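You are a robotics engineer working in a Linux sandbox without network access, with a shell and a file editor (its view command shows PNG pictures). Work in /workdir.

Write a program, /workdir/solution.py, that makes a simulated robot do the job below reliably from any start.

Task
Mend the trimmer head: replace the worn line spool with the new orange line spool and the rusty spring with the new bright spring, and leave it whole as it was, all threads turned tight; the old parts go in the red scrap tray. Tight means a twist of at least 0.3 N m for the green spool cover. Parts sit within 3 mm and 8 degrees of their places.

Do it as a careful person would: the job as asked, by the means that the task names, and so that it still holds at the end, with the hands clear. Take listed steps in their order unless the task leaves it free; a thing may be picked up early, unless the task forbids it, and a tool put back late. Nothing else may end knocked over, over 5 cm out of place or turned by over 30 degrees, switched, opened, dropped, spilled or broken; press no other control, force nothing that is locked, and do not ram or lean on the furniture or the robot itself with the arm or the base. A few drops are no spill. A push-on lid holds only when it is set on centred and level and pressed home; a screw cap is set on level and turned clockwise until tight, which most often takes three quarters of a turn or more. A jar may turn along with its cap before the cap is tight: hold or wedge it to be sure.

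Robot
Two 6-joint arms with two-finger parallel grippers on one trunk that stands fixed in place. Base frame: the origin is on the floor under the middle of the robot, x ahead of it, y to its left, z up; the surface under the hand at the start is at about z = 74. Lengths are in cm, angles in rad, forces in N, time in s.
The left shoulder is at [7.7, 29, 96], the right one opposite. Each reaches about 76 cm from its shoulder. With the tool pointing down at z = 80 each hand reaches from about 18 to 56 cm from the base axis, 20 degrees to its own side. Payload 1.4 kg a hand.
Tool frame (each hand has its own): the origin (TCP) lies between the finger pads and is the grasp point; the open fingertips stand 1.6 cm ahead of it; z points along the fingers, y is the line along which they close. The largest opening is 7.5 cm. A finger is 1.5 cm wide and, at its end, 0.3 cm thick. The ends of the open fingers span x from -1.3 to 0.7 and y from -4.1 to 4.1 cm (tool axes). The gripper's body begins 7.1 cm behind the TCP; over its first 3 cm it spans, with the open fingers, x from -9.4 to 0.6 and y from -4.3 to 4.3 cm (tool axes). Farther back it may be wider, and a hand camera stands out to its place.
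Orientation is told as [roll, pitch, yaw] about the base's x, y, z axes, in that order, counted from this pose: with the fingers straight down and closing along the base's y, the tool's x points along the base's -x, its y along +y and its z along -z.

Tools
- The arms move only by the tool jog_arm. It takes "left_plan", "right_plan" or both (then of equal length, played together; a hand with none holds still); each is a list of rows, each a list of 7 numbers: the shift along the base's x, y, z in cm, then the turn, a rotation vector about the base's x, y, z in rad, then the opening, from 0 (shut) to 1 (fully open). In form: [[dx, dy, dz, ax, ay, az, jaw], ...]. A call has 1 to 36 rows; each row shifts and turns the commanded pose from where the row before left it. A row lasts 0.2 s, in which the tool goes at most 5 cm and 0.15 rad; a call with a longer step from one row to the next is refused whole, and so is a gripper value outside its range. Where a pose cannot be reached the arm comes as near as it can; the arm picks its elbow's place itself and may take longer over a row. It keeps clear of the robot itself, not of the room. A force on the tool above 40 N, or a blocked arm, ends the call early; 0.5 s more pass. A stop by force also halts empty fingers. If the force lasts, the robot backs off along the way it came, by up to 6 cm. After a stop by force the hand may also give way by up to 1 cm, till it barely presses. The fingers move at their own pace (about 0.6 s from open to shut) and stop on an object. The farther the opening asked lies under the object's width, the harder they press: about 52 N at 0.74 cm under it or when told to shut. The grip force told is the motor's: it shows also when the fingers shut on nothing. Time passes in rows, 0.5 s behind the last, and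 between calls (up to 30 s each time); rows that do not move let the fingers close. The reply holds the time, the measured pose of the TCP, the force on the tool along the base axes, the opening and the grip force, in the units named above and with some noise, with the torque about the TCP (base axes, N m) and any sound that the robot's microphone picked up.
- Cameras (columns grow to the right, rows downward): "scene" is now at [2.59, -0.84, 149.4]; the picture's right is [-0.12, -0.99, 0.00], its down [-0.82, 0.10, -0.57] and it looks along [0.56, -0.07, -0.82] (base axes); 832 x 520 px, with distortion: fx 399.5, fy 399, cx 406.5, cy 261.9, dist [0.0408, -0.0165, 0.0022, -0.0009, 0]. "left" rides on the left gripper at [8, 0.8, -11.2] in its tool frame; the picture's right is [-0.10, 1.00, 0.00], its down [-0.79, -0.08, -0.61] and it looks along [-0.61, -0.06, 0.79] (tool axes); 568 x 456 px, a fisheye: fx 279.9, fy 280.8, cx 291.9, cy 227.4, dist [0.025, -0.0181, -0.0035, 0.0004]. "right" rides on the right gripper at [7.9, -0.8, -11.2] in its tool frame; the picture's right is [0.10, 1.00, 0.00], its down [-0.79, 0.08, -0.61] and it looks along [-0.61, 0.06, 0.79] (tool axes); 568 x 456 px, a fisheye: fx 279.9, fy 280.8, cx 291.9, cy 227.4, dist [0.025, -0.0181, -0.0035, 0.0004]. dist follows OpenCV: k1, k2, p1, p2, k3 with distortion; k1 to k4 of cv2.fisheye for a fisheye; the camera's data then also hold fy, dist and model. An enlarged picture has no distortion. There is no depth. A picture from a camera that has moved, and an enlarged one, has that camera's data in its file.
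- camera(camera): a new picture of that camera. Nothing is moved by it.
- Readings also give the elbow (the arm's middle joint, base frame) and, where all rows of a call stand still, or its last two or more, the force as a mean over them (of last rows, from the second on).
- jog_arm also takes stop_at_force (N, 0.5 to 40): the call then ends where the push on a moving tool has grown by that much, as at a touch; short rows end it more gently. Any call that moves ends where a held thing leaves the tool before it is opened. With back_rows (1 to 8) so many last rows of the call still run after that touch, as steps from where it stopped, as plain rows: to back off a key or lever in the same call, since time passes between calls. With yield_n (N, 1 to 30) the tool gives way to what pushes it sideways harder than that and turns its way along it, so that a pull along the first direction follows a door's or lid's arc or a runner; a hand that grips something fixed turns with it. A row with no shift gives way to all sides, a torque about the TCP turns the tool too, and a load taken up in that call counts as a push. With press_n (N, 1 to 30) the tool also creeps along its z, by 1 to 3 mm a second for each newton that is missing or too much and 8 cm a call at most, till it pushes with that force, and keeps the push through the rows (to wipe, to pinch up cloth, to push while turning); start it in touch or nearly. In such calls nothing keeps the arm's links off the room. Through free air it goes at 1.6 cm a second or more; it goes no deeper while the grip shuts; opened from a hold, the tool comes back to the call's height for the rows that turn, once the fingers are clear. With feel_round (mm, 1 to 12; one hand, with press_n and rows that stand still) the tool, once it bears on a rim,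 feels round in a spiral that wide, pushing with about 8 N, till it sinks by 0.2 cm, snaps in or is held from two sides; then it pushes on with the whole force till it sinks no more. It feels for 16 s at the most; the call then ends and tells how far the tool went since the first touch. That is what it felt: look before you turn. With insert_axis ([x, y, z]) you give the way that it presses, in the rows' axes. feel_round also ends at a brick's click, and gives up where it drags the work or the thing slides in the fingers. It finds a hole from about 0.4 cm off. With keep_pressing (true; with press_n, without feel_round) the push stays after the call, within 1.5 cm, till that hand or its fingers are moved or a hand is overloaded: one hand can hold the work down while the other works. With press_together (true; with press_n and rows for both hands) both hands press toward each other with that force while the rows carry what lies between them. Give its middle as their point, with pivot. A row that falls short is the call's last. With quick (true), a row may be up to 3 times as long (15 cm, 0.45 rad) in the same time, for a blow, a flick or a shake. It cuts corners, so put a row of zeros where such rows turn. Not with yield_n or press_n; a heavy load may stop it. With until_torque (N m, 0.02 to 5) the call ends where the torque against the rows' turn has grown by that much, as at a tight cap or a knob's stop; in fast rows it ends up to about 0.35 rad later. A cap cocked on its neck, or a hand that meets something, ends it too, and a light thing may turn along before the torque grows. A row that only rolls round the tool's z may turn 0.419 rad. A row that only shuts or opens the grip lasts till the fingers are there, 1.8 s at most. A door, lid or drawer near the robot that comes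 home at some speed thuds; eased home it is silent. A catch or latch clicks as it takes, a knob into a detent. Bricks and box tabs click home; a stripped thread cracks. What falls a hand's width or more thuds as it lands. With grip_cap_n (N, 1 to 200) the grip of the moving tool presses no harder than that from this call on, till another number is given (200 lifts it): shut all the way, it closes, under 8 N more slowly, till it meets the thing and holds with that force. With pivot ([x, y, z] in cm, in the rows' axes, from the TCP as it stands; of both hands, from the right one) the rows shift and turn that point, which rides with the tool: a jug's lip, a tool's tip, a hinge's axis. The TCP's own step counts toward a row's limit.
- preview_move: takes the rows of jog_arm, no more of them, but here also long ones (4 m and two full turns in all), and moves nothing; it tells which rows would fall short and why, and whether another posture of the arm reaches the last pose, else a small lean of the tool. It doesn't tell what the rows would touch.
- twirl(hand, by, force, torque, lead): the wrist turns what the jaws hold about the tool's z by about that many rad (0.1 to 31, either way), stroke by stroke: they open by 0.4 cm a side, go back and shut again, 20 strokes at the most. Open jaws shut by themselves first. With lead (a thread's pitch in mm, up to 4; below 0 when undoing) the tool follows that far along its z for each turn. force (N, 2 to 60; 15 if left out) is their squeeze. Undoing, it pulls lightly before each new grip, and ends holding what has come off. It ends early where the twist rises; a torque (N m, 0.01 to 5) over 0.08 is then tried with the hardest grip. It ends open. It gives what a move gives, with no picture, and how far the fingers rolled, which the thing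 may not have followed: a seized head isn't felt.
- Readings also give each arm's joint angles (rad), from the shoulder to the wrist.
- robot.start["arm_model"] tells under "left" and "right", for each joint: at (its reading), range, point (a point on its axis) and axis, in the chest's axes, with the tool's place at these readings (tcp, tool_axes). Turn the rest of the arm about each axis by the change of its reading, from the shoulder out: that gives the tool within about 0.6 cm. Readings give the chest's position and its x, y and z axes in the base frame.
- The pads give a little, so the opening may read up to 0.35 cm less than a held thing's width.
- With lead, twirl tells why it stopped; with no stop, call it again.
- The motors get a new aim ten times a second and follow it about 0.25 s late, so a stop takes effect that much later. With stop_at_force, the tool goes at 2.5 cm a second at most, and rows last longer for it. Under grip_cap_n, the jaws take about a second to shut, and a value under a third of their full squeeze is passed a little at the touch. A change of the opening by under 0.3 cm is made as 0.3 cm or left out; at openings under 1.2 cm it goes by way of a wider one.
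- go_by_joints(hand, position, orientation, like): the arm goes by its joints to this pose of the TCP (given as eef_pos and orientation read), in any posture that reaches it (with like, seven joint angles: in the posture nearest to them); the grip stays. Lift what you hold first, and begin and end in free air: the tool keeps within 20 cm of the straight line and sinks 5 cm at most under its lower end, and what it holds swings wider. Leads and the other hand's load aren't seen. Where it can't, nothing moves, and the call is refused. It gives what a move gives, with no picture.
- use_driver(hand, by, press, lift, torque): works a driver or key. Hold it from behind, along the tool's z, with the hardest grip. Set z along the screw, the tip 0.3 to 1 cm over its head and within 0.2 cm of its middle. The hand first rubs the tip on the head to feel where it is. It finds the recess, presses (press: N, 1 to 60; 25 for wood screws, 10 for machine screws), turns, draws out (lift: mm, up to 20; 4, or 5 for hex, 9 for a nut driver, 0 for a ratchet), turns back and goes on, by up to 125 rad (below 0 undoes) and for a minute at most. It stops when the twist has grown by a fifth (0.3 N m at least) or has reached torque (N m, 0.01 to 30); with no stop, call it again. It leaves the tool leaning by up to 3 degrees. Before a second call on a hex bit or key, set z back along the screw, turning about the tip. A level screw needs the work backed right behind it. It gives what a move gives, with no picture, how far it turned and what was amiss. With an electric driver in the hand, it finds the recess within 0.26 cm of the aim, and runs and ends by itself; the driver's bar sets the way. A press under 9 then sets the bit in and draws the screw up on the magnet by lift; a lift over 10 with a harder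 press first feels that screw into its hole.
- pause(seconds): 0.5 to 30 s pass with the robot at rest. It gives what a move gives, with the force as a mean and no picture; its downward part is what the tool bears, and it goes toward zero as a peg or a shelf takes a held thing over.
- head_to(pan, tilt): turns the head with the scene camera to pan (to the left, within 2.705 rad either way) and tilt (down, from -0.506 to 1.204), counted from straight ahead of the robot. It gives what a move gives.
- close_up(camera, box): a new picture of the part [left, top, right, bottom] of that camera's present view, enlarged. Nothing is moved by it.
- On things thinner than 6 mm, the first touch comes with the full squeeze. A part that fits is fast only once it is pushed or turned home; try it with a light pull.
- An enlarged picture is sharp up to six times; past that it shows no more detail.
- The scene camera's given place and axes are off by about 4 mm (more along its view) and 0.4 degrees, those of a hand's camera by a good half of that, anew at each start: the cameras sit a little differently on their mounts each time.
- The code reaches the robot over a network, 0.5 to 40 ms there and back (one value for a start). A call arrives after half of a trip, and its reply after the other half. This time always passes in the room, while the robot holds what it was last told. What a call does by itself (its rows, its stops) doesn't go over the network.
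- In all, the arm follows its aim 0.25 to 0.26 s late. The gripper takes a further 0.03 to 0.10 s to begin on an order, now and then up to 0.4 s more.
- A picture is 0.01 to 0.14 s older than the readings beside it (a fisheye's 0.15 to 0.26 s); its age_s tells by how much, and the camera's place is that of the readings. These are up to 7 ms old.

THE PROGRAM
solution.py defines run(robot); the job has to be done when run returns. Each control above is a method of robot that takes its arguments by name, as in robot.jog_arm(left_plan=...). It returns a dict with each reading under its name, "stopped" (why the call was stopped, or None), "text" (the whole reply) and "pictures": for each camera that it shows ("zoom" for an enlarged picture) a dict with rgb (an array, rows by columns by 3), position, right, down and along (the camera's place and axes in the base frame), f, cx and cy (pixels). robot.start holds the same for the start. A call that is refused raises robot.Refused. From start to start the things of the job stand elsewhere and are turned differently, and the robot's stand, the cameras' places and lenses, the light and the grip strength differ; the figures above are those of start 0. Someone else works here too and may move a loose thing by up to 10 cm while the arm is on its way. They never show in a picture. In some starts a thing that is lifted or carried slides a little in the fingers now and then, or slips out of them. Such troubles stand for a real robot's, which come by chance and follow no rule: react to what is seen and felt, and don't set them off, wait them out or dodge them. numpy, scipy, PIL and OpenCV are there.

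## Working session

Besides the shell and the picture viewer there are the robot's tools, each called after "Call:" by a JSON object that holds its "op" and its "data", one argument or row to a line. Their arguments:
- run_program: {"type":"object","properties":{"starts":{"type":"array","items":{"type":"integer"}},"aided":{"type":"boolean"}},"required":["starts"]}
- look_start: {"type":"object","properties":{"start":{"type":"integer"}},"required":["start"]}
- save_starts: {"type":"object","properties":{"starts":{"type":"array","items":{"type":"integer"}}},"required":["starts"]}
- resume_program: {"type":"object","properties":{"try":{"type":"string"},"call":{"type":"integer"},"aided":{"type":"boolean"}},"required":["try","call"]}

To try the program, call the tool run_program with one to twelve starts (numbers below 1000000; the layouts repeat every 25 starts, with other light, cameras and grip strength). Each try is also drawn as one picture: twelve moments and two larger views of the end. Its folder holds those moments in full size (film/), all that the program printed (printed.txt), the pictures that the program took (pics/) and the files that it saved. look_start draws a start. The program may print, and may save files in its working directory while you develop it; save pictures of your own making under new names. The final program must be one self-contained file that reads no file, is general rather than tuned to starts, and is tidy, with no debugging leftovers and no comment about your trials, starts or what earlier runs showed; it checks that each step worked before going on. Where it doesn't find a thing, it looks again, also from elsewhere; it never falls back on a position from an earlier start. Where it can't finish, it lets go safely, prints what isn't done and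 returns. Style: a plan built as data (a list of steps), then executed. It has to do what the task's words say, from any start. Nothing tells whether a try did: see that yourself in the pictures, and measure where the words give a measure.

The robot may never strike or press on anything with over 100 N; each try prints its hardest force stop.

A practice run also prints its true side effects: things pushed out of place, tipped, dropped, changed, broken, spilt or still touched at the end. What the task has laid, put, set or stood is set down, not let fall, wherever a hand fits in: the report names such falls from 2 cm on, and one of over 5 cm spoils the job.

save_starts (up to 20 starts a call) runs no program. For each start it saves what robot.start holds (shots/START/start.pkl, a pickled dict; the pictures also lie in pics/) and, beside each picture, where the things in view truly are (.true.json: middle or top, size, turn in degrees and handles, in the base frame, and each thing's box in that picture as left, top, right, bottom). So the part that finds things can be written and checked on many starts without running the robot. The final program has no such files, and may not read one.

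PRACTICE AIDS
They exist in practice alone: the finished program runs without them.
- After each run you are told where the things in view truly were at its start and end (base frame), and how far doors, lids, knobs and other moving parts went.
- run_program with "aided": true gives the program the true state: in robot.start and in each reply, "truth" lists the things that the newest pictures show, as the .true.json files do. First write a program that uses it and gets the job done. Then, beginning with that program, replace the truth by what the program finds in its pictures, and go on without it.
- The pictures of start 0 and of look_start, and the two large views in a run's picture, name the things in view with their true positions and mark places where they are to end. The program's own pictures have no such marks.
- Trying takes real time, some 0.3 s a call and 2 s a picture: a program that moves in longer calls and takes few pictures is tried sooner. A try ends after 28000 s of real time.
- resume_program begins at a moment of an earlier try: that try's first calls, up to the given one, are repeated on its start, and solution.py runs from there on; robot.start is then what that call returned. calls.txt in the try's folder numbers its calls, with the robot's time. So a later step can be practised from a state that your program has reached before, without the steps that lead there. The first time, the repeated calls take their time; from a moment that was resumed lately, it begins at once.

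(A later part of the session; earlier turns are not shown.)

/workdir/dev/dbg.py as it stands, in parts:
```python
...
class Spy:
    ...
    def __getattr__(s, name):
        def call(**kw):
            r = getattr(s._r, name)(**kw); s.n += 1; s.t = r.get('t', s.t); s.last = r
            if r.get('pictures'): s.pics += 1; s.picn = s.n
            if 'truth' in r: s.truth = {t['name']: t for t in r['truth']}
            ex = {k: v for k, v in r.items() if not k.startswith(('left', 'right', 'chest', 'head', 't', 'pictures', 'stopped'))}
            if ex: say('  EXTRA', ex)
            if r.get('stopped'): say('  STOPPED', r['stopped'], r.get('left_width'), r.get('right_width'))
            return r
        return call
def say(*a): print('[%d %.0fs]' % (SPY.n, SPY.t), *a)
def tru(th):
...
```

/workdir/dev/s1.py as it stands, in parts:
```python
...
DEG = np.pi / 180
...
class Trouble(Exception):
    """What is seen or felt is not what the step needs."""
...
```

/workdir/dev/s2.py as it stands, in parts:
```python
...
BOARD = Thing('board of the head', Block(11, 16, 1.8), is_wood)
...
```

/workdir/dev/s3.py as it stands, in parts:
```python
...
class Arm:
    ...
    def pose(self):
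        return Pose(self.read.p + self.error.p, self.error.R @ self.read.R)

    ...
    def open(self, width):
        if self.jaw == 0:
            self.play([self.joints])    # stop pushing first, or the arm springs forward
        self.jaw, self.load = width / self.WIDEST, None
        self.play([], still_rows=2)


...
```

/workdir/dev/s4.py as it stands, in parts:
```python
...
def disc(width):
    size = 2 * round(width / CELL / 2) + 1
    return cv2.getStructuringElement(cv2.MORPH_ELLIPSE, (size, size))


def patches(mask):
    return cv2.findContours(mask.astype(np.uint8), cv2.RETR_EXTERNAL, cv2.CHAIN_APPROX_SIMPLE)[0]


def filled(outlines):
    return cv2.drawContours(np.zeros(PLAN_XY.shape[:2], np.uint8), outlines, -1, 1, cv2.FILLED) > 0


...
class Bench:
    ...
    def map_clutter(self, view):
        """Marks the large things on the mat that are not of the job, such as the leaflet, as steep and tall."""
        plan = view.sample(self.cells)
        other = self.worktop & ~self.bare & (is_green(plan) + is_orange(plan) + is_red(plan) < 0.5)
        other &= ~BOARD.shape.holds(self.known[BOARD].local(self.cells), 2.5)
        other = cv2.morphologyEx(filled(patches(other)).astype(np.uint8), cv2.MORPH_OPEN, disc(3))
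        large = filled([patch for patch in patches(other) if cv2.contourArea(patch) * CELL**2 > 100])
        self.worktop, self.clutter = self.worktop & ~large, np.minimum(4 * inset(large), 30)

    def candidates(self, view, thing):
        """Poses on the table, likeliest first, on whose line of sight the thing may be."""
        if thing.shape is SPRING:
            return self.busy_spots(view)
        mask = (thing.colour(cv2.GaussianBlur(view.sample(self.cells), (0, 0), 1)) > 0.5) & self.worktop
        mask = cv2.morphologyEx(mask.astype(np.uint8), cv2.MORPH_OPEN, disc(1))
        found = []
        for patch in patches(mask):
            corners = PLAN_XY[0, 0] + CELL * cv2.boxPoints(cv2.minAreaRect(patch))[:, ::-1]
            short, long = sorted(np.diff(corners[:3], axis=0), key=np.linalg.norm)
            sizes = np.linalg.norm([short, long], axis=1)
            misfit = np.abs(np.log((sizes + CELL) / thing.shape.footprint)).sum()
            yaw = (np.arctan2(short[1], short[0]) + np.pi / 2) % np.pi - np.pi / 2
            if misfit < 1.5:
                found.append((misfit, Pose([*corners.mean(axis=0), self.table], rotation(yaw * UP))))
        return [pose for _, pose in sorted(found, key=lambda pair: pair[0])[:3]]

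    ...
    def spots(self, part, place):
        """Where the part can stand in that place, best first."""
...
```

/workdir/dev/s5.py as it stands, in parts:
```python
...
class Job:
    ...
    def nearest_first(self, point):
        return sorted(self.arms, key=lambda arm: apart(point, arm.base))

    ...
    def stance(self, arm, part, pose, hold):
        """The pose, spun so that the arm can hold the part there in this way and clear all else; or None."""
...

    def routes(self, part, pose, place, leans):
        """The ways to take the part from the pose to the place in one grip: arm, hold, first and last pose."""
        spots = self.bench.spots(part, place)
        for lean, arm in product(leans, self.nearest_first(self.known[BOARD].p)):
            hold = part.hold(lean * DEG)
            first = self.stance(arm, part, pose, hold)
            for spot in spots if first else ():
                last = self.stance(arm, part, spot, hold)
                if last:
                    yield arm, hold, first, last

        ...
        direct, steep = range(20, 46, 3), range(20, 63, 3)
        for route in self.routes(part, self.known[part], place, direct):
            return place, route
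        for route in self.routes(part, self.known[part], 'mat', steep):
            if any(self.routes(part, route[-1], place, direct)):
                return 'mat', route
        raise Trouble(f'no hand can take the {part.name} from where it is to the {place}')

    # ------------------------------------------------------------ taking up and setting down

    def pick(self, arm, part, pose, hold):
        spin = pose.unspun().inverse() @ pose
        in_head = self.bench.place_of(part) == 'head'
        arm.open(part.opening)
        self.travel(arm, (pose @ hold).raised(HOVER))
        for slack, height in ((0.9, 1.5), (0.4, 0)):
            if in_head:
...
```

View /workdir/pics/m.png

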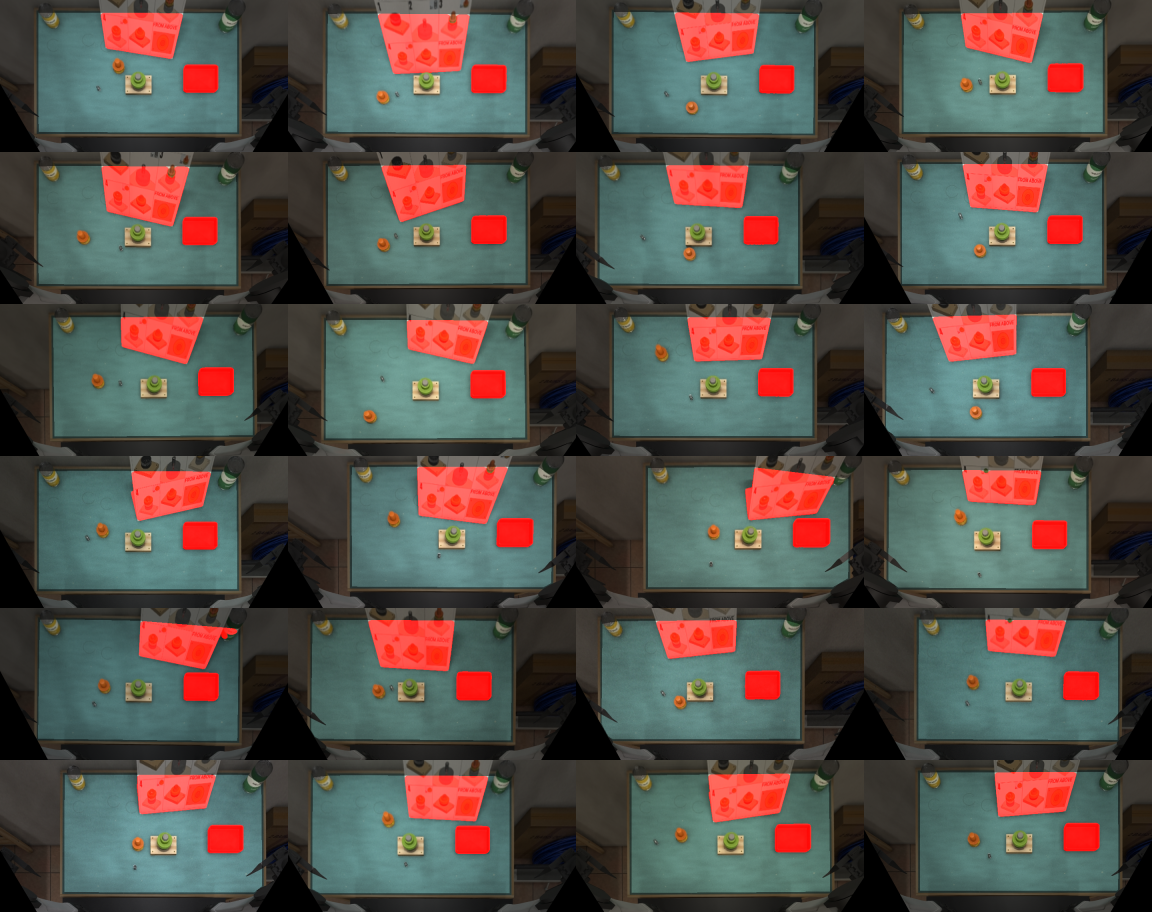

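```bash
cd /workdir/dev; python3 - <<'E'
s=open('s4.py').read()
s=s.replace("""        other = cv2.morphologyEx(filled(patches(other)).astype(np.uint8), cv2.MORPH_OPEN, disc(3))
""","""        other = wider_than(filled(patches(wider_than(other, 1))), 3)
""")
s=s.replace("""        mask = cv2.morphologyEx(mask.astype(np.uint8), cv2.MORPH_OPEN, disc(1))
        found = []
        for patch in patches(mask):""","""        found = []
        for patch in patches(wider_than(mask, 1)):""")
s=s.replace("""def patches(mask):""","""def wider_than(mask, width):
    return cv2.morphologyEx(mask.astype(np.uint8), cv2.MORPH_OPEN, disc(width))


def patches(mask):""")
open('s4.py','w').write(s)
s=open('s5.py').read()
a=s.index("    def routes("); b=s.index("    # ------------------------------------------------------------ taking up")
s=s[:a]+'''    def route(self, part, pose, spots, leans):
        """A way to take the part from the pose to one of the spots in one grip, or None."""
        for lean, arm in product(leans, self.nearest_first(self.known[BOARD].p)):
            hold = part.hold(lean * DEG)
            first = self.stance(arm, part, pose, hold)
            for spot in spots if first else ():
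                last = self.stance(arm, part, spot, hold)
                if last:
                    return arm, hold, first, last
        return None

    def next_leg(self, part, place):
        """The route to the place, or else to a spot on the mat from which there is one."""
        usual, any_lean = range(20, 46, 3), range(20, 63, 3)
        goals = self.bench.spots(part, place)[:6]
        route = self.route(part, self.known[part], goals, usual)
        if route:
            return place, route
        for spot in self.bench.spots(part, 'mat'):
            route = self.route(part, self.known[part], [spot], any_lean)
            if route and self.route(part, spot, goals, usual):
                return 'mat', route
        raise Trouble(f'no hand can take the {part.name} from where it is to the {place}')

'''+s[b:]
open('s5.py','w').write(s)
s=open('/workdir/dev/dbg.py').read()
s=s.replace("def say(*a): print('[%d %.0fs]' % (SPY.n, SPY.t), *a)","""LOG = open('log.txt', 'w')
import builtins
def say(*a): builtins.print('[%d %.0fs]' % (SPY.n, SPY.t), *a, file=LOG, flush=True)
def print(*a):
    say(*a)
    if not a[0].startswith('Done'): builtins.print('[%d]' % SPY.n, *a)""")
open('/workdir/dev/dbg.py','w').write(s)
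E
echo './mk.sh s1.py s2.py s3.py s4.py s5.py dbg.py' > md.sh; chmod +x md.sh; ./md.sh; timeout 200 python3 -u t9.py > /tmp/o.txt; cut -c1-8,18-30,62-170 /tmp/o.txt | sed -n '1,2p;7p;9p;11p;14,16p'
```

```text
_start0 ', '0/1 0.1','] l60 l20@34,3 r23@53,-32 r23@55,-40 l20 l26 l20 0.3s
_start1 ', '0/1 0.1','] l60 l20@34,3 r23@53,-32 r23@55,-40 l20 l20 l20 0.3s
_start4 ', '0/1 0.4','] l60 l20@34,6 r38@53,-22 r38@55,-30 l20 l20 l20 1.1s
_start6 ', '0/1 1.0','] r60 r20@34,-6 r20@53,-42 r20@55,-50 l29 l29 r20 0.2s
_start8 ', '0/1 0.7','] l60 l20@34,3 r23@53,-32 r23@55,-40 l20 l47@37,18 l20 l20 0.8s
start13 ', '0/1 1.6','] r60 r20@34,-12 r20@53,-47 r20@55,-55 r20 l35 r20 0.1s
start14 ', '0/1 1.9','] r60 r20@37,-12 r20@53,-52 r20@52,-60 r20 r29 r20 0.1s
start15 ', '0/1 0.6','] l60 l20@37,9 r38@53,-22 r38@55,-30 l20 l29 l20 1.1s
```

Call:
{"op": "run_program", "data": {
  "starts": [0],
  "aided": true
}}

```text
start 0: the program ran to its end; ended at 959 s after 595 calls; force stops 1, the hardest at 51 N; side effects: none; picture: runs/021_start0/film.png
truly, at the start (base frame, cm): bright spring middle [48.6, 27.4, 75.4], turned 79.0 degrees; orange line spool middle [62.1, 15.1, 76.9], turned 174.0 degrees; green spool cover middle [51.0, 3.0, 80.2], turned -90.0 degrees; worn line spool middle [51.0, 3.0, 80.1], turned -90.0 degrees; trimmer scrap top [54.5, -35.0, 74.4], turned -90.0 degrees; red scrap tray middle [54.5, -35.0, 75.5], turned -90.0 degrees
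truly, at the end (base frame, cm): orange line spool middle [51.0, 3.0, 80.1], turned 157.0 degrees; green spool cover middle [51.0, 3.0, 80.2], turned -11.0 degrees; worn line spool middle [53.6, -32.0, 77.3], turned -126.0 degrees; rusty spring middle [51.8, -39.9, 75.8], turned -146.0 degrees; trimmer scrap top [54.5, -35.0, 74.4], turned -90.0 degrees; red scrap tray middle [54.5, -35.0, 75.5], turned -90.0 degrees
[146] Trouble in "unscrew the cover and set it aside": the left arm was stopped: stopped in row 7 (left hand): the force on the tool passed its limit at 51 N (the readings are from after the stop); the commanded pose is now the measured one
[149] Trouble in "unscrew the cover and set it aside": the left arm was stopped: stopped in row 7 (left hand): the held thing left the tool; the commanded pose is now the measured one
[259] Trouble in "put the rusty spring in the scrap tray": the right arm was stopped: stopped in row 10 (right hand): the held thing left the tool; the commanded pose is now the measured one
[282] Trouble in "put the rusty spring in the scrap tray": the right arm was stopped: stopped in row 6 (right hand): the held thing left the tool; the commanded pose is now the measured one
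[412] Trouble in "set the cover on and screw it tight": the left hand does not see the spool cover where it was
[595] real 768s, pics 119
```

```bash
cd /workdir; d=$(ls -d runs/* | tail -1); cat $d/printed.txt | cut -c1-200 | head -30; wc -l $d/log.txt; head -70 $d/log.txt | cut -c1-170
```

```text
[146] Trouble in "unscrew the cover and set it aside": the left arm was stopped: stopped in row 7 (left hand): the force on the tool passed its limit at 51 N (the readings are from after the stop); th
[149] Trouble in "unscrew the cover and set it aside": the left arm was stopped: stopped in row 7 (left hand): the held thing left the tool; the commanded pose is now the measured one
[259] Trouble in "put the rusty spring in the scrap tray": the right arm was stopped: stopped in row 10 (right hand): the held thing left the tool; the commanded pose is now the measured one
[282] Trouble in "put the rusty spring in the scrap tray": the right arm was stopped: stopped in row 6 (right hand): the held thing left the tool; the commanded pose is now the measured one
[412] Trouble in "set the cover on and screw it tight": the left hand does not see the spool cover where it was
[595] real 768s, pics 119
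703 runs/021_start0/log.txt
[11 16s]   EXTRA {'4.59 times; it has an f, cx and cy of its own': ''}
[11 16s]    fit#3 S board of the m0.84 [51.1   3.2  74.61] d [-0.06 -0.   -0.29] ax [ 0.1 -0.5] 
[13 16s]   EXTRA {'4.12 times; it has an f, cx and cy of its own': ''}
[13 16s]    fit#5 S scrap tray m0.45 [ 54.6  -34.78  74.94] d [-0.23  0.15 -0.28] ax [ 0.2 -0.3] ([54.5, -35.0, 75.5], -90.0, 0)
[15 16s]   EXTRA {'7.30 times; it has an f, cx and cy of its own': ''}
[15 16s]    fit#7 S spool cover m0.97 [50.62  3.12 80.6 ] d [ 0.64 -0.06  0.08] ax [ 0.4 -0.3] ([51.0, 3.0, 80.2], -90.0, 0)
[17 16s]   EXTRA {'9.59 times; it has an f, cx and cy of its own': ''}
[17 16s]    fit#9 S orange spool m0.77 [62.08 15.33 76.85] d [0.55 0.08 0.24] ax [-0.4 -0.5] ([62.1, 15.1, 76.9], 174.0, 0)
[19 16s]   EXTRA {'14.83 times; it has an f, cx and cy of its own': ''}
[19 16s]    fit#11 S bright sprin m0.37 [48.71 27.69 75.28] d [ 1.03 -0.04  0.16] ax [0.7 0. ] ([48.6, 27.4, 75.4], 79.0, 0)
[19 16s] Done: find the head, the tray and the new parts
[22 20s]   EXTRA {'7.40 times; it has an f, cx and cy of its own': ''}
[22 20s]    fit#12 S spool cover m0.97 [50.7   3.13 80.49] d [ 0.01  0.02 -0.02] ax [ 0.2 -0.3] ([51.0, 3.0, 80.2], -90.0, 0)
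[29 29s]   EXTRA {'1.67 times; it has an f, cx and cy of its own': ''}
[29 29s]    fit#15 H board of the m0.74 [50.77  3.14 74.58] d [-0.34 -0.06 -0.03] ax [ 0.4 -0.6] 
[33 36s]   EXTRA {'1.44 times; it has an f, cx and cy of its own': ''}
[33 36s]    fit#16 H board of the m0.56 [51.44  3.42 74.68] d [0.34 0.21 0.06] ax [-0.3  0.6] 
[33 36s]    fit#16 H spool cover m0.80 [51.14  3.27 79.95] d [0.02 0.07 0.04] ax [ 0.5 -0.2] ([51.0, 3.0, 80.2], -90.0, 0)
[35 40s]   grip [51.14  3.45 81.65] 5.11 ([51.0, 3.0, 80.2], -90.0, 0)
[42 55s]   slid, short by [ 0.02  0.03 -1.36]
[42 55s]   twists 0.44 0.18 0.18 0.19 0.19 0.19 [50.54  2.68 81.93] ([51.0, 3.0, 80.3], 28.0, 0)
[48 66s]   EXTRA {'1.45 times; it has an f, cx and cy of its own': ''}
[48 66s]    fit#17 H board of the m0.59 [51.1   3.18 74.6 ] d [ 0.   -0.02 -0.02] ax [-0.2 -0.1] 
[48 66s]    fit#17 H spool cover m0.83 [51.15  3.28 80.05] d [0.03 0.08 0.1 ] ax [ 0.5 -0.1] ([51.0, 3.0, 80.3], 23.0, 0)
[52 72s]   grip [51.18  3.41 81.7 ] 5.08 ([51.0, 3.0, 80.3], 23.0, 0)
[59 87s]   slid, short by [-0.01  0.03 -1.3 ]
[59 87s]   twists 0.15 0.16 0.18 0.15 0.14 0.14 [50.52  2.66 81.95] ([51.0, 3.0, 80.4], 142.0, 0)
[65 99s]   EXTRA {'1.42 times; it has an f, cx and cy of its own': ''}
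[65 99s]    fit#18 H board of the m0.56 [51.1   3.22 74.6 ] d [-0.    0.02 -0.01] ax [-0.1  0.1] 
[65 99s]    fit#18 H spool cover m0.80 [51.16  3.27 80.14] d [0.04 0.07 0.09] ax [ 0.6 -0.2] ([51.0, 3.0, 80.4], 142.0, 0)
[69 105s]   grip [51.25  3.42 81.72] 5.08 ([51.0, 3.0, 80.4], 142.0, 0)
[76 120s]   slid, short by [-0.03 -0.03 -1.36]
[76 120s]   twists 0.15 0.19 0.16 0.15 0.19 0.19 [50.51  2.66 81.96] ([51.0, 3.0, 80.5], -101.0, 0)
[82 132s]   EXTRA {'1.45 times; it has an f, cx and cy of its own': ''}
[82 132s]    fit#19 H board of the m0.57 [51.08  3.22 74.63] d [-0.03  0.02  0.02] ax [ 0.1 -0. ] 
[82 132s]    fit#19 H spool cover m0.85 [51.15  3.27 80.23] d [0.03 0.07 0.09] ax [ 0.4 -0.1] ([51.0, 3.0, 80.5], -115.0, 0)
[85 137s]   grip [51.19  3.43 81.79] 5.08 ([51.0, 3.0, 80.5], -114.0, 0)
[92 152s]   slid, short by [-0.02 -0.04 -1.35]
[92 152s]   twists 0.15 0.16 0.15 0.18 0.18 0.16 [50.67  2.87 82.05] ([51.0, 3.0, 80.6], 4.0, 0)
[98 163s]   EXTRA {'1.48 times; it has an f, cx and cy of its own': ''}
[98 163s]    fit#20 H board of the m0.56 [51.12  3.2  74.61] d [ 0.01 -0.   -0.  ] ax [-0.   0.1] 
[98 163s]    fit#20 H spool cover m0.86 [51.15  3.26 80.31] d [0.03 0.06 0.08] ax [ 0.5 -0.2] ([51.0, 3.0, 80.6], -13.0, 0)
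[102 169s]   grip [51.21  3.4  81.91] 5.0 ([51.0, 3.0, 80.6], -13.0, 0)
[109 185s]   slid, short by [-0.03  0.01 -1.31]
[109 185s]   twists 0.21 0.16 0.16 0.17 0.17 0.19 [50.46  2.56 82.23] ([51.0, 3.0, 80.7], 107.0, 0)
[115 197s]   EXTRA {'1.45 times; it has an f, cx and cy of its own': ''}
[115 197s]    fit#21 H board of the m0.56 [51.13  3.2  74.6 ] d [ 0.02  0.   -0.01] ax [ 0. -0.] 
[115 197s]    fit#21 H spool cover m0.89 [51.15  3.26 80.41] d [0.03 0.07 0.1 ] ax [ 0.4 -0.1] ([51.0, 3.0, 80.7], 107.0, 0)
[119 202s]   grip [51.13  3.4  81.97] 4.97 ([51.0, 3.0, 80.7], 107.0, 0)
[126 218s]   slid, short by [ 0.02  0.01 -1.36]
[126 218s]   twists 0.18 0.19 0.17 0.16 0.12 0.17 [50.44  2.56 82.25] ([51.0, 3.0, 80.8], -134.0, 0)
[132 229s]   EXTRA {'1.46 times; it has an f, cx and cy of its own': ''}
[132 229s]    fit#22 H board of the m0.56 [51.08  3.17 74.63] d [-0.02 -0.03  0.02] ax [0.1 0.1] 
[132 229s]    fit#22 H spool cover m0.88 [51.13  3.26 80.5 ] d [0.02 0.06 0.09] ax [ 0.3 -0.1] ([51.0, 3.0, 80.8], -135.0, 0)
[136 234s]   grip [51.2   3.41 82.09] 4.97 ([51.0, 3.0, 80.8], -135.0, 0)
[143 250s]   slid, short by [ 0.05  0.   -0.4 ]
[144 254s]   twists 0.17 0.13 0.11 0.08 0.07 0.11 [50.85  3.23 82.29] ([51.0, 3.0, 80.8], -75.0, 0)
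[146 258s]   EXTRA {'stops so far': '1, the hardest at 51 N'}
[146 258s]   STOPPED stopped in row 7 (left hand): the force on the tool passed its limit at 51 N (the readings are from after the stop); the commanded pose is now the me
[146 258s] Trouble in "unscrew the cover and set it aside": the left arm was stopped: stopped in row 7 (left hand): the force on the tool passed its limit at 51 N (the re
[147 260s]   EXTRA {'stops so far': '1, the hardest at 51 N'}
[148 262s]   EXTRA {'stops so far': '1, the hardest at 51 N'}
[149 265s]   EXTRA {'stops so far': '1, the hardest at 51 N'}
[149 265s]   STOPPED stopped in row 7 (left hand): the held thing left the tool; the commanded pose is now the measured one 0.07 7.49
[149 265s] Trouble in "unscrew the cover and set it aside": the left arm was stopped: stopped in row 7 (left hand): the held thing left the tool; the commanded pose is no
[150 266s]   EXTRA {'stops so far': '1, the hardest at 51 N'}
[151 267s]   EXTRA {'stops so far': '1, the hardest at 51 N'}
[152 268s]   EXTRA {'stops so far': '1, the hardest at 51 N'}
[153 269s]   EXTRA {'stops so far': '1, the hardest at 51 N'}
[154 275s]   EXTRA {'stops so far': '1, the hardest at 51 N'}
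```

```bash
cd /workdir; sed -i "s/'pictures', 'stopped'))}/'pictures', 'stop')) and 'times' not in k}/" dev/dbg.py; cat > lg.sh <<'E'
#!/bin/bash
# lg.sh run from to
awk -v a=${2:-0} -v b=${3:-9999} '{n=substr($1,2)+0; if(n>=a&&n<=b)print}' /workdir/runs/$1/log.txt | grep -v -e 'times;' -e 'stops so far' -e STOPPED | sed 's/  */ /g; s/\[ /[/g; s/ \]/]/g; s/; the commanded pose.*//; s/board of the/board/' | cut -c1-170
E
chmod +x lg.sh; ./lg.sh 021_start0 150 460 | grep -v 'H board'; ./lg.sh 021_start0 460 | grep -e twists -e 'H spool'
```

```text
[156 276s] fit#23 S spool cover m1.00 [50.73 3.13 80.99] d [0.04 0.01 0.48] ax [0.1 -0.4] ([51.0, 3.0, 80.8], -78.0, 0)
[166 294s] fit#26 H spool cover m0.86 [51.12 3.25 80.48] d [0.01 0.05 0.57] ax [0.2 -0.] ([51.0, 3.0, 80.8], -78.0, 0)
[171 300s] grip [51.2 3.43 82.2] 4.97 ([51.0, 3.0, 80.8], -78.0, 0)
[178 315s] slid, short by [0.28 -0.19 0.64]
[179 319s] twists 0.16 0.16 0.08 0.12 0.12 0.09 [50.8 3.31 83.92] ([51.0, 3.0, 82.5], -17.0, 0)
[184 328s] fit#27 H spool cover m0.88 [36.67 3.15 79.43] d [0. -0. 0.11] ax [0.5 -0.6] ([36.8, 3.1, 79.7], -28.0, 0)
[184 328s] hold [-0.21 -0.01 3.19] lean 19.9 4.97
[187 331s] slide from [36.96 3.08 76.32] ([37.0, 2.9, 76.6], -28.0, 0) w 4.97
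[188 333s] slid, short by [-0.16 0.12 0.39] [36.84 3.13 75.31] ([36.9, 3.0, 75.6], -28.0, 1) w 4.97
[188 333s] release [36.84 3.13 75.31] ([36.9, 3.0, 75.6], -28.0, 1) w 4.97
[191 338s] released
[193 344s] fit#29 S spool cover m0.77 [36.85 3.14 75.6] d [0.04 0.03 0.29] ax [-0.6 -0.8] ([36.9, 3.0, 75.6], -28.0, 0)
[193 344s] Done: unscrew the cover and set it aside
[196 346s] fit#30 S worn spool m0.58 [51.11 3.22 79.93] d [0.02 0.04 0.13] ax [-0.3 -0.4] ([51.1, 3.0, 80.1], -88.0, 0)
[196 346s] fit#30 S worn spool m0.29 [52.24 2.64 79.79] d [0.42 -0.74 0.] ax [14.1 -20.6] ([51.1, 3.0, 80.1], -88.0, 0)
[196 346s] fit#30 S worn spool m0.58 [50.99 3.21 80.09] d [0.96 -0.57 0.01] ax [-0.2 -0.6] ([51.1, 3.0, 80.1], -88.0, 0)
[196 346s] fit#30 S worn spool m0.58 [50.97 3.21 80.11] d [0.94 0.64 0.04] ax [-0.2 -0.3] ([51.1, 3.0, 80.1], -88.0, 0)
[196 346s] fit#30 S worn spool m0.26 [50.81 3.71 79.98] d [0.28 0.78 0.14] ax [-11.5 19.] ([51.1, 3.0, 80.1], -88.0, 0)
[196 346s] fit#30 S worn spool m0.35 [51.12 3.27 79.78] d [0.09 0.6 -0.06] ax [-22.5 1.6] ([51.1, 3.0, 80.1], -88.0, 0)
[196 346s] fit#30 S worn spool m0.29 [50.94 3.18 79.75] d [0.19 -0.41 0.06] ax [-28.1 -4.5] ([51.1, 3.0, 80.1], -88.0, 0)
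[196 346s] fit#30 S worn spool m0.26 [50.59 2.83 79.42] d [-0.35 -0.29 -0.26] ax [-3.1 -48.5] ([51.1, 3.0, 80.1], -88.0, 0)
[196 346s] fit#30 S worn spool m0.31 [51.24 4.2 79.84] d [0.1 1. -0.01] ax [-32.4 33.2] ([51.1, 3.0, 80.1], -88.0, 0)
[196 346s] fit#30 S worn spool m0.42 [50.34 3.27 79.45] d [-0.88 0.02 -0.5] ax [-44.6 1.1] ([51.1, 3.0, 80.1], -88.0, 0)
[196 346s] fit#30 S worn spool m0.27 [51.16 2.5 79.73] d [0.15 -0.69 0.04] ax [-35.2 -33.3] ([51.1, 3.0, 80.1], -88.0, 0)
[196 346s] fit#30 S worn spool m0.55 [51.68 3.25 79.15] d [0.7 -0.08 0.16] ax [54.9 2.6] ([51.1, 3.0, 80.1], -88.0, 0)
[196 346s] fit#30 S worn spool m0.41 [50.25 3.2 80.02] d [-1.08 0.11 -0.91] ax [-52.7 -2.2] ([51.1, 3.0, 80.1], -88.0, 0)
[196 346s] fit#30 S worn spool m0.26 [50.44 2.77 78.59] d [-0.68 -0.45 -0.8] ax [-49.2 -28.2] ([51.1, 3.0, 80.1], -88.0, 0)
[196 346s] fit#30 S worn spool m0.31 [50.58 2.57 79.65] d [-0.49 -0.47 -0.28] ax [32.5 -36.2] ([51.1, 3.0, 80.1], -88.0, 0)
[196 346s] fit#30 S worn spool m0.31 [51.07 3.22 79.24] d [0.14 -0.11 -0.34] ax [43.5 2.4] ([51.1, 3.0, 80.1], -88.0, 0)
[196 346s] fit#30 S worn spool m0.29 [50.58 3.87 79.66] d [-0.43 0.42 -0.33] ax [31.2 38.1] ([51.1, 3.0, 80.1], -88.0, 0)
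[196 346s] fit#30 S worn spool m0.53 [50.91 3.2 79.23] d [-0.25 -0.01 -0.57] ax [1.1 0.1] ([51.1, 3.0, 80.1], -88.0, 0)
[197 346s] fit#31 S scrap tray m0.45 [54.4 -34.63 75.18] d [-0.01 0.03 -0.03] ax [0.2 -0.3] ([54.5, -35.0, 75.5], -90.0, 0)
[198 346s] fit#32 S spool cover m0.76 [36.91 3.15 75.52] d [-0.07 0.02 0.2] ax [-0.4 -0.6] ([36.9, 3.0, 75.6], -28.0, 0)
[199 346s] fit#33 S orange spool m0.83 [62.16 15.35 76.76] d [-0.1 -0.01 0.15] ax [-0.4 -0.5] ([62.1, 15.1, 76.9], 174.0, 0)
[200 346s] fit#34 S bright sprin m0.38 [48.83 27.76 75.07] d [0. 0.01 -0.04] ax [0.7 -0.] ([48.6, 27.4, 75.4], 79.0, 0)
[201 346s] LEG worn spool tray right lean 23 [51.2 3.22 76.91] [53.38 -31.62 74.11]
[220 376s] grip [51.31 3.31 82.47] 3.25 ([51.1, 3.0, 80.1], -88.0, 0)
[225 386s] fit#39 H worn spool m0.80 [52.77 -31.68 80.28] d [-0.41 -0.19 -1.24] ax [-1. -0.1] ([52.4, -30.6, 81.1], -126.0, 2)
[225 386s] hold [0.28 0.19 6.22] lean 21.8 3.25
[227 387s] fit#40 H scrap tray m0.78 [55.19 -36.35 74.65] d [0.81 -1.8 -0.57] ax [0.2 2.5] ([54.5, -35.0, 75.5], -90.0, 0)
[228 389s] slide from [54.33 -33.28 77.54] ([54.0, -32.1, 78.3], -126.0, 2) w 3.25
[229 392s] slid, short by [-0.13 0.07 0.7] [54.07 -33.33 76.61] ([53.7, -32.1, 77.5], -126.0, 3) w 3.25
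[229 392s] release [54.07 -33.33 76.61] ([53.7, -32.1, 77.5], -126.0, 3) w 3.25
[232 397s] released
[235 403s] fit#41 S worn spool m0.05 [54.18 -33.1 76.65] d [0.12 0.23 0.03] ax [0.2 -0.] ([53.6, -32.0, 77.3], -126.0, 0)
[235 403s] fit#41 S worn spool m0.41 [53.81 -31.84 75.97] d [-0.23 1.37 -0.6] ax [-21.4 14.4] ([53.6, -32.0, 77.3], -126.0, 0)
[235 403s] fit#41 S worn spool m0.44 [53.36 -32.49 76.03] d [-0.25 0.71 -0.38] ax [-30.1 -9.6] ([53.6, -32.0, 77.3], -126.0, 0)
[235 403s] fit#41 S worn spool m0.33 [53.82 -32.86 75.89] d [-0.12 0.59 -0.53] ax [-49.3 -2.6] ([53.6, -32.0, 77.3], -126.0, 0)
[235 403s] fit#41 S worn spool m0.30 [54.1 -33.16 76.17] d [0.04 0.15 -0.15] ax [28.6 -49.3] ([53.6, -32.0, 77.3], -126.0, 0)
[235 403s] fit#41 S worn spool m0.67 [54.6 -32.38 75.76] d [0.57 0.95 -0.43] ax [48.9 -28.7] ([53.6, -32.0, 77.3], -126.0, 0)
[235 403s] fit#41 S worn spool m0.42 [54.04 -32.01 75.35] d [-0.03 0.69 -0.81] ax [33.3 -20.9] ([53.6, -32.0, 77.3], -126.0, 0)
[236 403s] fit#42 S scrap tray m0.45 [54.38 -34.62 75.21] d [-0. 0.01 -0.01] ax [0.2 -0.3] ([54.5, -35.0, 75.5], -90.0, 0)
[236 403s] Done: put the worn spool in the scrap tray
[239 410s] fit#43 S rusty spring m0.40 [51.13 3.17 78.32] d [0.02 -0.02 0.] ax [0.2 -0.5] ([51.0, 3.0, 78.6], -90.0, 0)
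[240 410s] fit#44 S scrap tray m0.45 [54.38 -34.62 75.21] d [-0. 0.01 -0.01] ax [0.2 -0.3] ([54.5, -35.0, 75.5], -90.0, 0)
[241 410s] fit#45 S spool cover m0.77 [36.9 3.15 75.51] d [-0.08 0.01 0.19] ax [-0.6 -0.7] ([36.9, 3.0, 75.6], -28.0, 0)
[242 410s] fit#46 S orange spool m0.82 [62.17 15.35 76.75] d [-0.1 -0.01 0.14] ax [-0.4 -0.5] ([62.1, 15.1, 76.9], 174.0, 0)
[243 410s] fit#47 S bright sprin m0.38 [48.75 27.72 75.19] d [-0.07 -0.03 0.08] ax [0.8 -0.1] ([48.6, 27.4, 75.4], 79.0, 0)
[244 410s] LEG rusty spring tray right lean 20 [51.13 3.17 76.91] [51.37 -39.61 74.11]
[258 434s] grip [51.46 3.56 79.9] 1.78 ([51.1, 3.0, 78.7], -95.0, 0)
[259 437s] Trouble in "put the rusty spring in the scrap tray": the right arm was stopped: stopped in row 10 (right hand): the held thing left the tool
[266 449s] fit#51 S rusty spring m0.41 [51.28 3.19 78.14] d [0.14 0.02 -0.18] ax [0.7 -0.] ([51.1, 3.0, 78.6], -90.0, 0)
[267 449s] fit#52 S scrap tray m0.45 [54.38 -34.62 75.21] d [-0. 0.01 -0.] ax [0.2 -0.3] ([54.5, -35.0, 75.5], -90.0, 0)
[268 449s] fit#53 S spool cover m0.77 [36.89 3.15 75.54] d [-0.09 0. 0.23] ax [-0.6 -0.7] ([36.9, 3.0, 75.6], -28.0, 0)
[269 449s] fit#54 S orange spool m0.79 [62.27 15.38 76.63] d [0.01 0.02 0.03] ax [-0.4 -0.5] ([62.1, 15.1, 76.9], 174.0, 0)
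[270 449s] fit#55 S bright sprin m0.38 [48.76 27.72 75.18] d [-0.05 -0.02 0.07] ax [0.6 -0.] ([48.6, 27.4, 75.4], 79.0, 0)
[271 449s] LEG rusty spring tray right lean 20 [51.16 3.19 76.91] [51.37 -39.61 74.11]
[281 468s] grip [51.16 3.48 79.54] 1.78 ([51.0, 3.0, 78.6], -99.0, 0)
[282 471s] Trouble in "put the rusty spring in the scrap tray": the right arm was stopped: stopped in row 6 (right hand): the held thing left the tool
[289 483s] fit#59 S rusty spring m0.41 [51.09 3.19 78.43] d [-0.09 0.01 0.11] ax [0.6 -0.3] ([51.1, 3.0, 78.6], -92.0, 0)
[290 483s] fit#60 S scrap tray m0.45 [54.38 -34.62 75.21] d [-0. 0.01 -0.] ax [0.2 -0.3] ([54.5, -35.0, 75.5], -90.0, 0)
[291 483s] fit#61 S spool cover m0.77 [36.87 3.15 75.57] d [-0.1 0.01 0.25] ax [-0.8 -0.6] ([36.9, 3.0, 75.6], -28.0, 0)
[292 483s] fit#62 S orange spool m0.81 [62.28 15.38 76.62] d [-0. 0.03 0.02] ax [-0.4 -0.5] ([62.1, 15.1, 76.9], 174.0, 0)
[293 483s] fit#63 S bright sprin m0.38 [48.82 27.75 75.09] d [0. 0.01 -0.02] ax [0.7 -0.1] ([48.6, 27.4, 75.4], 79.0, 0)
[294 483s] LEG rusty spring tray right lean 23 [51.16 3.19 76.91] [51.37 -39.61 74.11]
[308 506s] grip [51. 3.12 79.41] 1.78 ([51.1, 2.9, 78.7], -97.0, 0)
[313 517s] fit#67 H rusty spring m0.46 [51.25 -39.65 80.14] d [-0.09 -0.17 0.18] ax [1. 0.] ([50.9, -38.8, 80.7], -146.0, 3)
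[313 517s] hold [-0.21 0.19 2.1] lean 23.6 1.78
[315 518s] fit#68 H scrap tray m0.82 [55.2 -36.13 74.58] d [0.82 -1.58 -0.63] ax [0.2 2.5] ([54.5, -35.0, 75.5], -90.0, 0)
[317 522s] slide from [52.35 -41.19 76.37] ([52.1, -40.0, 76.9], -146.0, 2) w 1.78
[318 524s] slid, short by [-0.18 -0.02 0.52] [52.02 -41.2 75.23] ([51.8, -39.9, 75.8], -146.0, 2) w 1.78
[318 524s] release [52.02 -41.2 75.23] ([51.8, -39.9, 75.8], -146.0, 2) w 1.78
[321 529s] released
[324 535s] fit#69 S rusty spring m0.39 [52.19 -39.96 74.78] d [0.15 1.25 -0.45] ax [0.7 -0.8] ([51.8, -39.9, 75.8], -146.0, 0)
[325 535s] fit#70 S scrap tray m0.45 [54.39 -34.62 75.21] d [0. 0.01 -0.] ax [0.2 -0.3] ([54.5, -35.0, 75.5], -90.0, 0)
[325 535s] Done: put the rusty spring in the scrap tray
[328 538s] fit#71 S bright sprin m0.38 [48.79 27.74 75.13] d [-0.03 -0. 0.02] ax [0.7 -0.1] ([48.6, 27.4, 75.4], 79.0, 0)
[329 538s] fit#72 S spool cover m0.77 [36.86 3.14 75.59] d [-0.11 0. 0.27] ax [-0.8 -0.7] ([36.9, 3.0, 75.6], -28.0, 0)
[330 538s] fit#73 S orange spool m0.86 [62.17 15.36 76.74] d [-0.11 -0.01 0.14] ax [-0.4 -0.5] ([62.1, 15.1, 76.9], 174.0, 0)
[331 538s] LEG bright spring head left lean 20 [48.8 27.75 73.71] [51.1 3.2 76.91]
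[335 546s] fit#75 H bright sprin m0.36 [48.45 27.32 74.85] d [-0.39 -0.39 -0.26] ax [1.4 -1.3] ([48.6, 27.4, 75.4], 79.0, 0)
[338 551s] fit#76 H bright sprin m0.40 [48.47 27.29 74.91] d [0.01 -0.04 0.06] ax [1.4 -1.1] ([48.6, 27.4, 75.4], 79.0, 0)
[342 557s] grip [48.32 27.33 75.79] 1.82 ([48.6, 27.4, 75.4], 79.0, 0)
[348 567s] fit#78 H bright sprin m0.43 [51.37 3.34 82.77] d [0.02 -0.05 0.07] ax [-0.2 1.2] ([51.2, 3.2, 83.1], 51.0, 2)
[348 567s] hold [-0.24 0.02 2.25] lean 20.0 1.82
[357 576s] fit#80 H bright sprin m0.45 [51.08 3.09 80.63] d [0. 0.02 0.03] ax [0. -0.2] ([50.9, 2.9, 80.9], 51.0, 1)
[357 576s] hold [-0.23 0. 2.23] lean 19.9 1.82
[358 577s] slide from [51.11 3.19 80.63] ([50.9, 2.9, 80.9], 51.0, 1) w 1.82
[359 581s] slid, short by [-0.01 -0.05 0.3] [51.09 3.15 78.21] ([51.0, 2.9, 78.6], 51.0, 1) w 1.82
[359 581s] release [51.09 3.15 78.21] ([51.0, 2.9, 78.6], 51.0, 1) w 1.82
[362 586s] released
[364 592s] fit#81 S bright sprin m0.41 [51.18 3.11 78.23] d [0.07 -0.03 0.02] ax [0.6 -0.6] ([51.0, 2.9, 78.6], 52.0, 0)
[364 592s] Done: set the bright spring on its post
[367 595s] fit#82 S orange spool m0.80 [62.18 15.35 76.73] d [-0.08 -0.01 0.13] ax [-0.4 -0.5] ([62.1, 15.1, 76.9], 174.0, 0)
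[368 595s] fit#83 S spool cover m0.75 [36.88 3.15 75.56] d [-0.09 0.01 0.24] ax [-0.7 -0.7] ([36.9, 3.0, 75.6], -28.0, 0)
[369 595s] LEG orange spool head left lean 26 [62.29 15.38 73.71] [51.1 3.2 76.91]
[374 605s] fit#85 H orange spool m0.90 [62.18 15.62 76.42] d [-0.09 0.24 -0.18] ax [-0.3 -0.1] ([62.1, 15.1, 76.9], 174.0, 0)
[377 608s] fit#86 H orange spool m0.83 [62.13 15.26 76.43] d [-0.08 -0.33 0.] ax [0.3 -0.5] ([62.1, 15.1, 76.9], 174.0, 0)
[379 612s] grip [61.82 15.28 78.58] 3.29 ([62.1, 15.1, 76.9], 174.0, 0)
[386 622s] fit#88 H orange spool m0.70 [51.04 3.22 84.89] d [0.09 -0.07 0.] ax [0.4 -0.] ([50.9, 3.0, 85.1], 157.0, 0)
[386 622s] hold [-0.38 0.01 5.01] lean 26.3 3.29
[392 628s] fit#90 H orange spool m0.69 [51.13 3.12 83.3] d [-0.06 -0.01 -0.01] ax [0.1 -0.] ([51.0, 2.9, 83.6], 157.0, 1)
[392 628s] hold [-0.39 0.04 4.99] lean 26.8 3.29
[398 634s] slide from [51.16 3.21 83.08] ([51.0, 2.9, 83.2], 157.0, 1) w 3.29
[399 638s] slid, short by [-0.13 -0.01 0.5] [50.97 3.19 79.9] ([50.9, 3.0, 80.2], 157.0, 1) w 3.29
[399 638s] release [50.97 3.19 79.9] ([50.9, 3.0, 80.2], 157.0, 1) w 3.29
[402 643s] released
[404 649s] fit#91 S orange spool m0.49 [50.95 3.14 79.92] d [-0.02 -0.04 0.01] ax [-0.3 -0.3] ([50.9, 3.0, 80.1], 157.0, 0)
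[404 649s] fit#91 S orange spool m0.30 [51.93 2.51 80.] d [0.29 -0.87 0.1] ax [13.1 -20.4] ([50.9, 3.0, 80.1], 157.0, 0)
[404 649s] fit#91 S orange spool m0.45 [50.66 3.11 80.31] d [0.75 -0.66 0.13] ax [-0.2 -0.6] ([50.9, 3.0, 80.1], 157.0, 0)
[404 649s] fit#91 S orange spool m0.44 [50.65 3.11 80.32] d [0.74 0.55 0.14] ax [-0.2 -0.4] ([50.9, 3.0, 80.1], 157.0, 0)
[404 649s] fit#91 S orange spool m0.32 [50.41 3.78 79.95] d [0.19 0.6 0.15] ax [-14.9 24.1] ([50.9, 3.0, 80.1], 157.0, 0)
[404 649s] fit#91 S orange spool m0.35 [50.44 3.26 79.66] d [-0.3 0.34 -0.18] ax [-25.7 6.9] ([50.9, 3.0, 80.1], 157.0, 0)
[404 649s] fit#91 S orange spool m0.31 [50.99 3.87 79.61] d [0.29 0.83 -0.13] ax [-38.6 30.3] ([50.9, 3.0, 80.1], 157.0, 0)
[404 649s] fit#91 S orange spool m0.45 [50.52 3.12 79.53] d [-0.23 0.05 0.02] ax [-51.5 -2.5] ([50.9, 3.0, 80.1], 157.0, 0)
[404 649s] fit#91 S orange spool m0.26 [51.08 2.22 79.83] d [0.02 -0.92 -0.11] ax [-31.5 -34.1] ([50.9, 3.0, 80.1], 157.0, 0)
[404 649s] fit#91 S orange spool m0.45 [51.43 3.14 79.25] d [0.58 -0.16 0.16] ax [54.9 2.2] ([50.9, 3.0, 80.1], 157.0, 0)
[404 649s] fit#91 S orange spool m0.32 [49.95 3.09 80.32] d [-1.28 0.02 -0.77] ax [-52.2 -2.4] ([50.9, 3.0, 80.1], 157.0, 0)
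[404 649s] fit#91 S orange spool m0.34 [50.46 3.12 79.48] d [-0.17 -0.3 -0.03] ax [40.1 4.5] ([50.9, 3.0, 80.1], 157.0, 0)
[404 649s] fit#91 S orange spool m0.27 [50.5 3.85 79.58] d [-0.51 0.54 -0.48] ax [33.8 35.4] ([50.9, 3.0, 80.1], 157.0, 0)
[404 649s] fit#91 S orange spool m0.42 [50.63 3.09 79.4] d [-0.39 -0.08 -0.51] ax [1. -0.3] ([50.9, 3.0, 80.1], 157.0, 0)
[404 649s] Done: set the orange spool over the spring
[407 656s] fit#92 S spool cover m0.78 [36.86 3.15 75.58] d [-0.11 0.01 0.27] ax [-0.8 -0.6] ([36.9, 3.0, 75.6], -28.0, 0)
[408 656s] LEG spool cover head left lean 20 [36.98 3.16 73.71] [51.1 3.2 78.91]
[412 663s] fit#94 H spool cover m0.00 [36.98 3.16 75.31] d [0. 0. 0.] ax [0. 0.] ([31.6, 1.8, 75.6], -29.0, 0)
[412 663s] Trouble in "set the cover on and screw it tight": the left hand does not see the spool cover where it was
[416 671s] fit#95 S spool cover m0.01 [36.93 3.21 75.29] d [-0.05 0.05 -0.02] ax [-0. 0.] ([31.6, 1.8, 75.6], -29.0, 0)
[418 671s] fit#97 S spool cover m0.72 [31.81 2.02 75.05] d [0.08 -0.06 -0.26] ax [-0.1 -0.1] ([31.6, 1.8, 75.6], -29.0, 0)
[419 671s] LEG spool cover head left lean 20 [31.71 2.02 73.71] [51.1 3.2 78.91]
[423 682s] fit#99 H spool cover m0.94 [31.63 2.16 75.53] d [-0.07 0.15 0.22] ax [-0.1 -0.3] ([31.6, 1.8, 75.6], -29.0, 0)
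[426 685s] fit#100 H spool cover m0.92 [31.65 2.21 75.48] d [0.01 0.06 -0.05] ax [0. -0.5] ([31.6, 1.8, 75.6], -29.0, 0)
[428 689s] grip [31.69 2.22 77.34] 5.0 ([31.5, 1.7, 75.6], -29.0, 0)
[435 700s] fit#102 H spool cover m0.90 [50.68 3.01 85.18] d [-0.11 0.03 -0.13] ax [0.2 -0.] ([50.7, 2.7, 85.4], -14.0, 0)
[435 700s] hold [-0.08 0.02 3.43] lean 19.8 4.97
[443 708s] fit#104 H spool cover m0.85 [51.02 3. 83.56] d [0.01 -0. -0.02] ax [-0.1 -0.1] ([51.0, 2.7, 83.8], -15.0, 0)
[443 708s] hold [-0.09 0.01 3.45] lean 19.7 4.97
[453 716s] fit#106 H spool cover m0.87 [51.09 3.24 83.72] d [0.01 0.02 0.02] ax [0.1 -0.2] ([51.1, 3.0, 84.0], -14.0, 0)
[453 716s] hold [-0.08 0. 3.42] lean 19.7 4.97
[453 716s] slide from [51.09 3.24 83.72] ([51.1, 3.0, 84.0], -14.0, 0) w 4.97
[454 720s] slid, short by [-0.15 0.01 0.39] [50.94 3.21 80.5] ([51.0, 3.0, 80.8], -14.0, 0) w 4.97
[454 720s] release [50.94 3.21 80.5] ([51.0, 3.0, 80.8], -14.0, 0) w 4.97
[457 725s] released
[460 732s] fit#107 S spool cover m0.99 [50.73 3.13 81.03] d [-0.21 -0.07 0.53] ax [0.1 -0.4] ([51.0, 3.0, 80.8], -14.0, 0)
[468 748s] fit#109 H spool cover m0.91 [51.03 3.17 80.56] d [-0.07 -0.03 0.04] ax [-0.3 -0.1] ([51.0, 3.0, 80.8], -14.0, 0)
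[480 769s] twists 0.19 0.18 0.17 0.16 0.15 0.15 0.13 0.17 0.16 0.16 [51.52 3.78 82.1] ([51.0, 3.0, 80.7], -135.0, 0)
[486 780s] fit#110 H spool cover m0.88 [51.03 3.16 80.46] d [-0.07 -0.04 -0.1] ax [-0.3 -0.1] ([51.0, 3.0, 80.7], -135.0, 0)
[500 802s] twists 0.18 0.13 0.17 0.16 0.15 0.18 0.15 0.16 0.19 0.17 [51.52 3.73 81.99] ([51.0, 3.0, 80.6], 105.0, 0)
[506 814s] fit#111 H spool cover m0.84 [51.03 3.16 80.35] d [-0.07 -0.04 -0.1] ax [-0.2 -0.1] ([51.0, 3.0, 80.6], 105.0, 0)
[523 840s] twists 0.17 0.18 0.18 0.15 0.13 0.17 0.14 0.16 0.18 0.15 [51.55 3.58 81.9] ([51.0, 3.0, 80.5], -15.0, 0)
[529 851s] fit#112 H spool cover m0.89 [51.03 3.17 80.26] d [-0.07 -0.03 -0.09] ax [-0.2 -0.1] ([51.0, 3.0, 80.5], -13.0, 0)
[541 872s] twists 0.15 0.15 0.09 0.14 0.20 0.16 0.13 0.15 0.13 0.16 [51.53 3.76 81.65] ([51.0, 3.0, 80.4], -134.0, 0)
[547 883s] fit#113 H spool cover m0.86 [51.03 3.16 80.17] d [-0.07 -0.03 -0.09] ax [-0.2 -0.1] ([51.0, 3.0, 80.4], -131.0, 0)
[561 906s] twists 0.17 0.18 0.17 0.15 0.20 0.16 0.17 0.19 0.13 0.15 [51.56 3.71 81.54] ([51.0, 3.0, 80.3], 107.0, 0)
[567 918s] fit#114 H spool cover m0.85 [51.03 3.16 80.06] d [-0.07 -0.04 -0.11] ax [-0.2 -0.] ([51.0, 3.0, 80.3], 107.0, 0)
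[581 941s] twists 0.23 0.18 0.17 0.15 0.15 0.15 0.13 0.22 0.47 0.59 0.61 0.64 [51.55 3.8 81.45] ([51.0, 3.0, 80.2], -11.0, 0)
[586 947s] fit#115 H spool cover m0.81 [51.12 3.28 79.98] d [0.01 0.09 -0.08] ax [0.3 -0.2] ([51.0, 3.0, 80.2], -11.0, 0)
```

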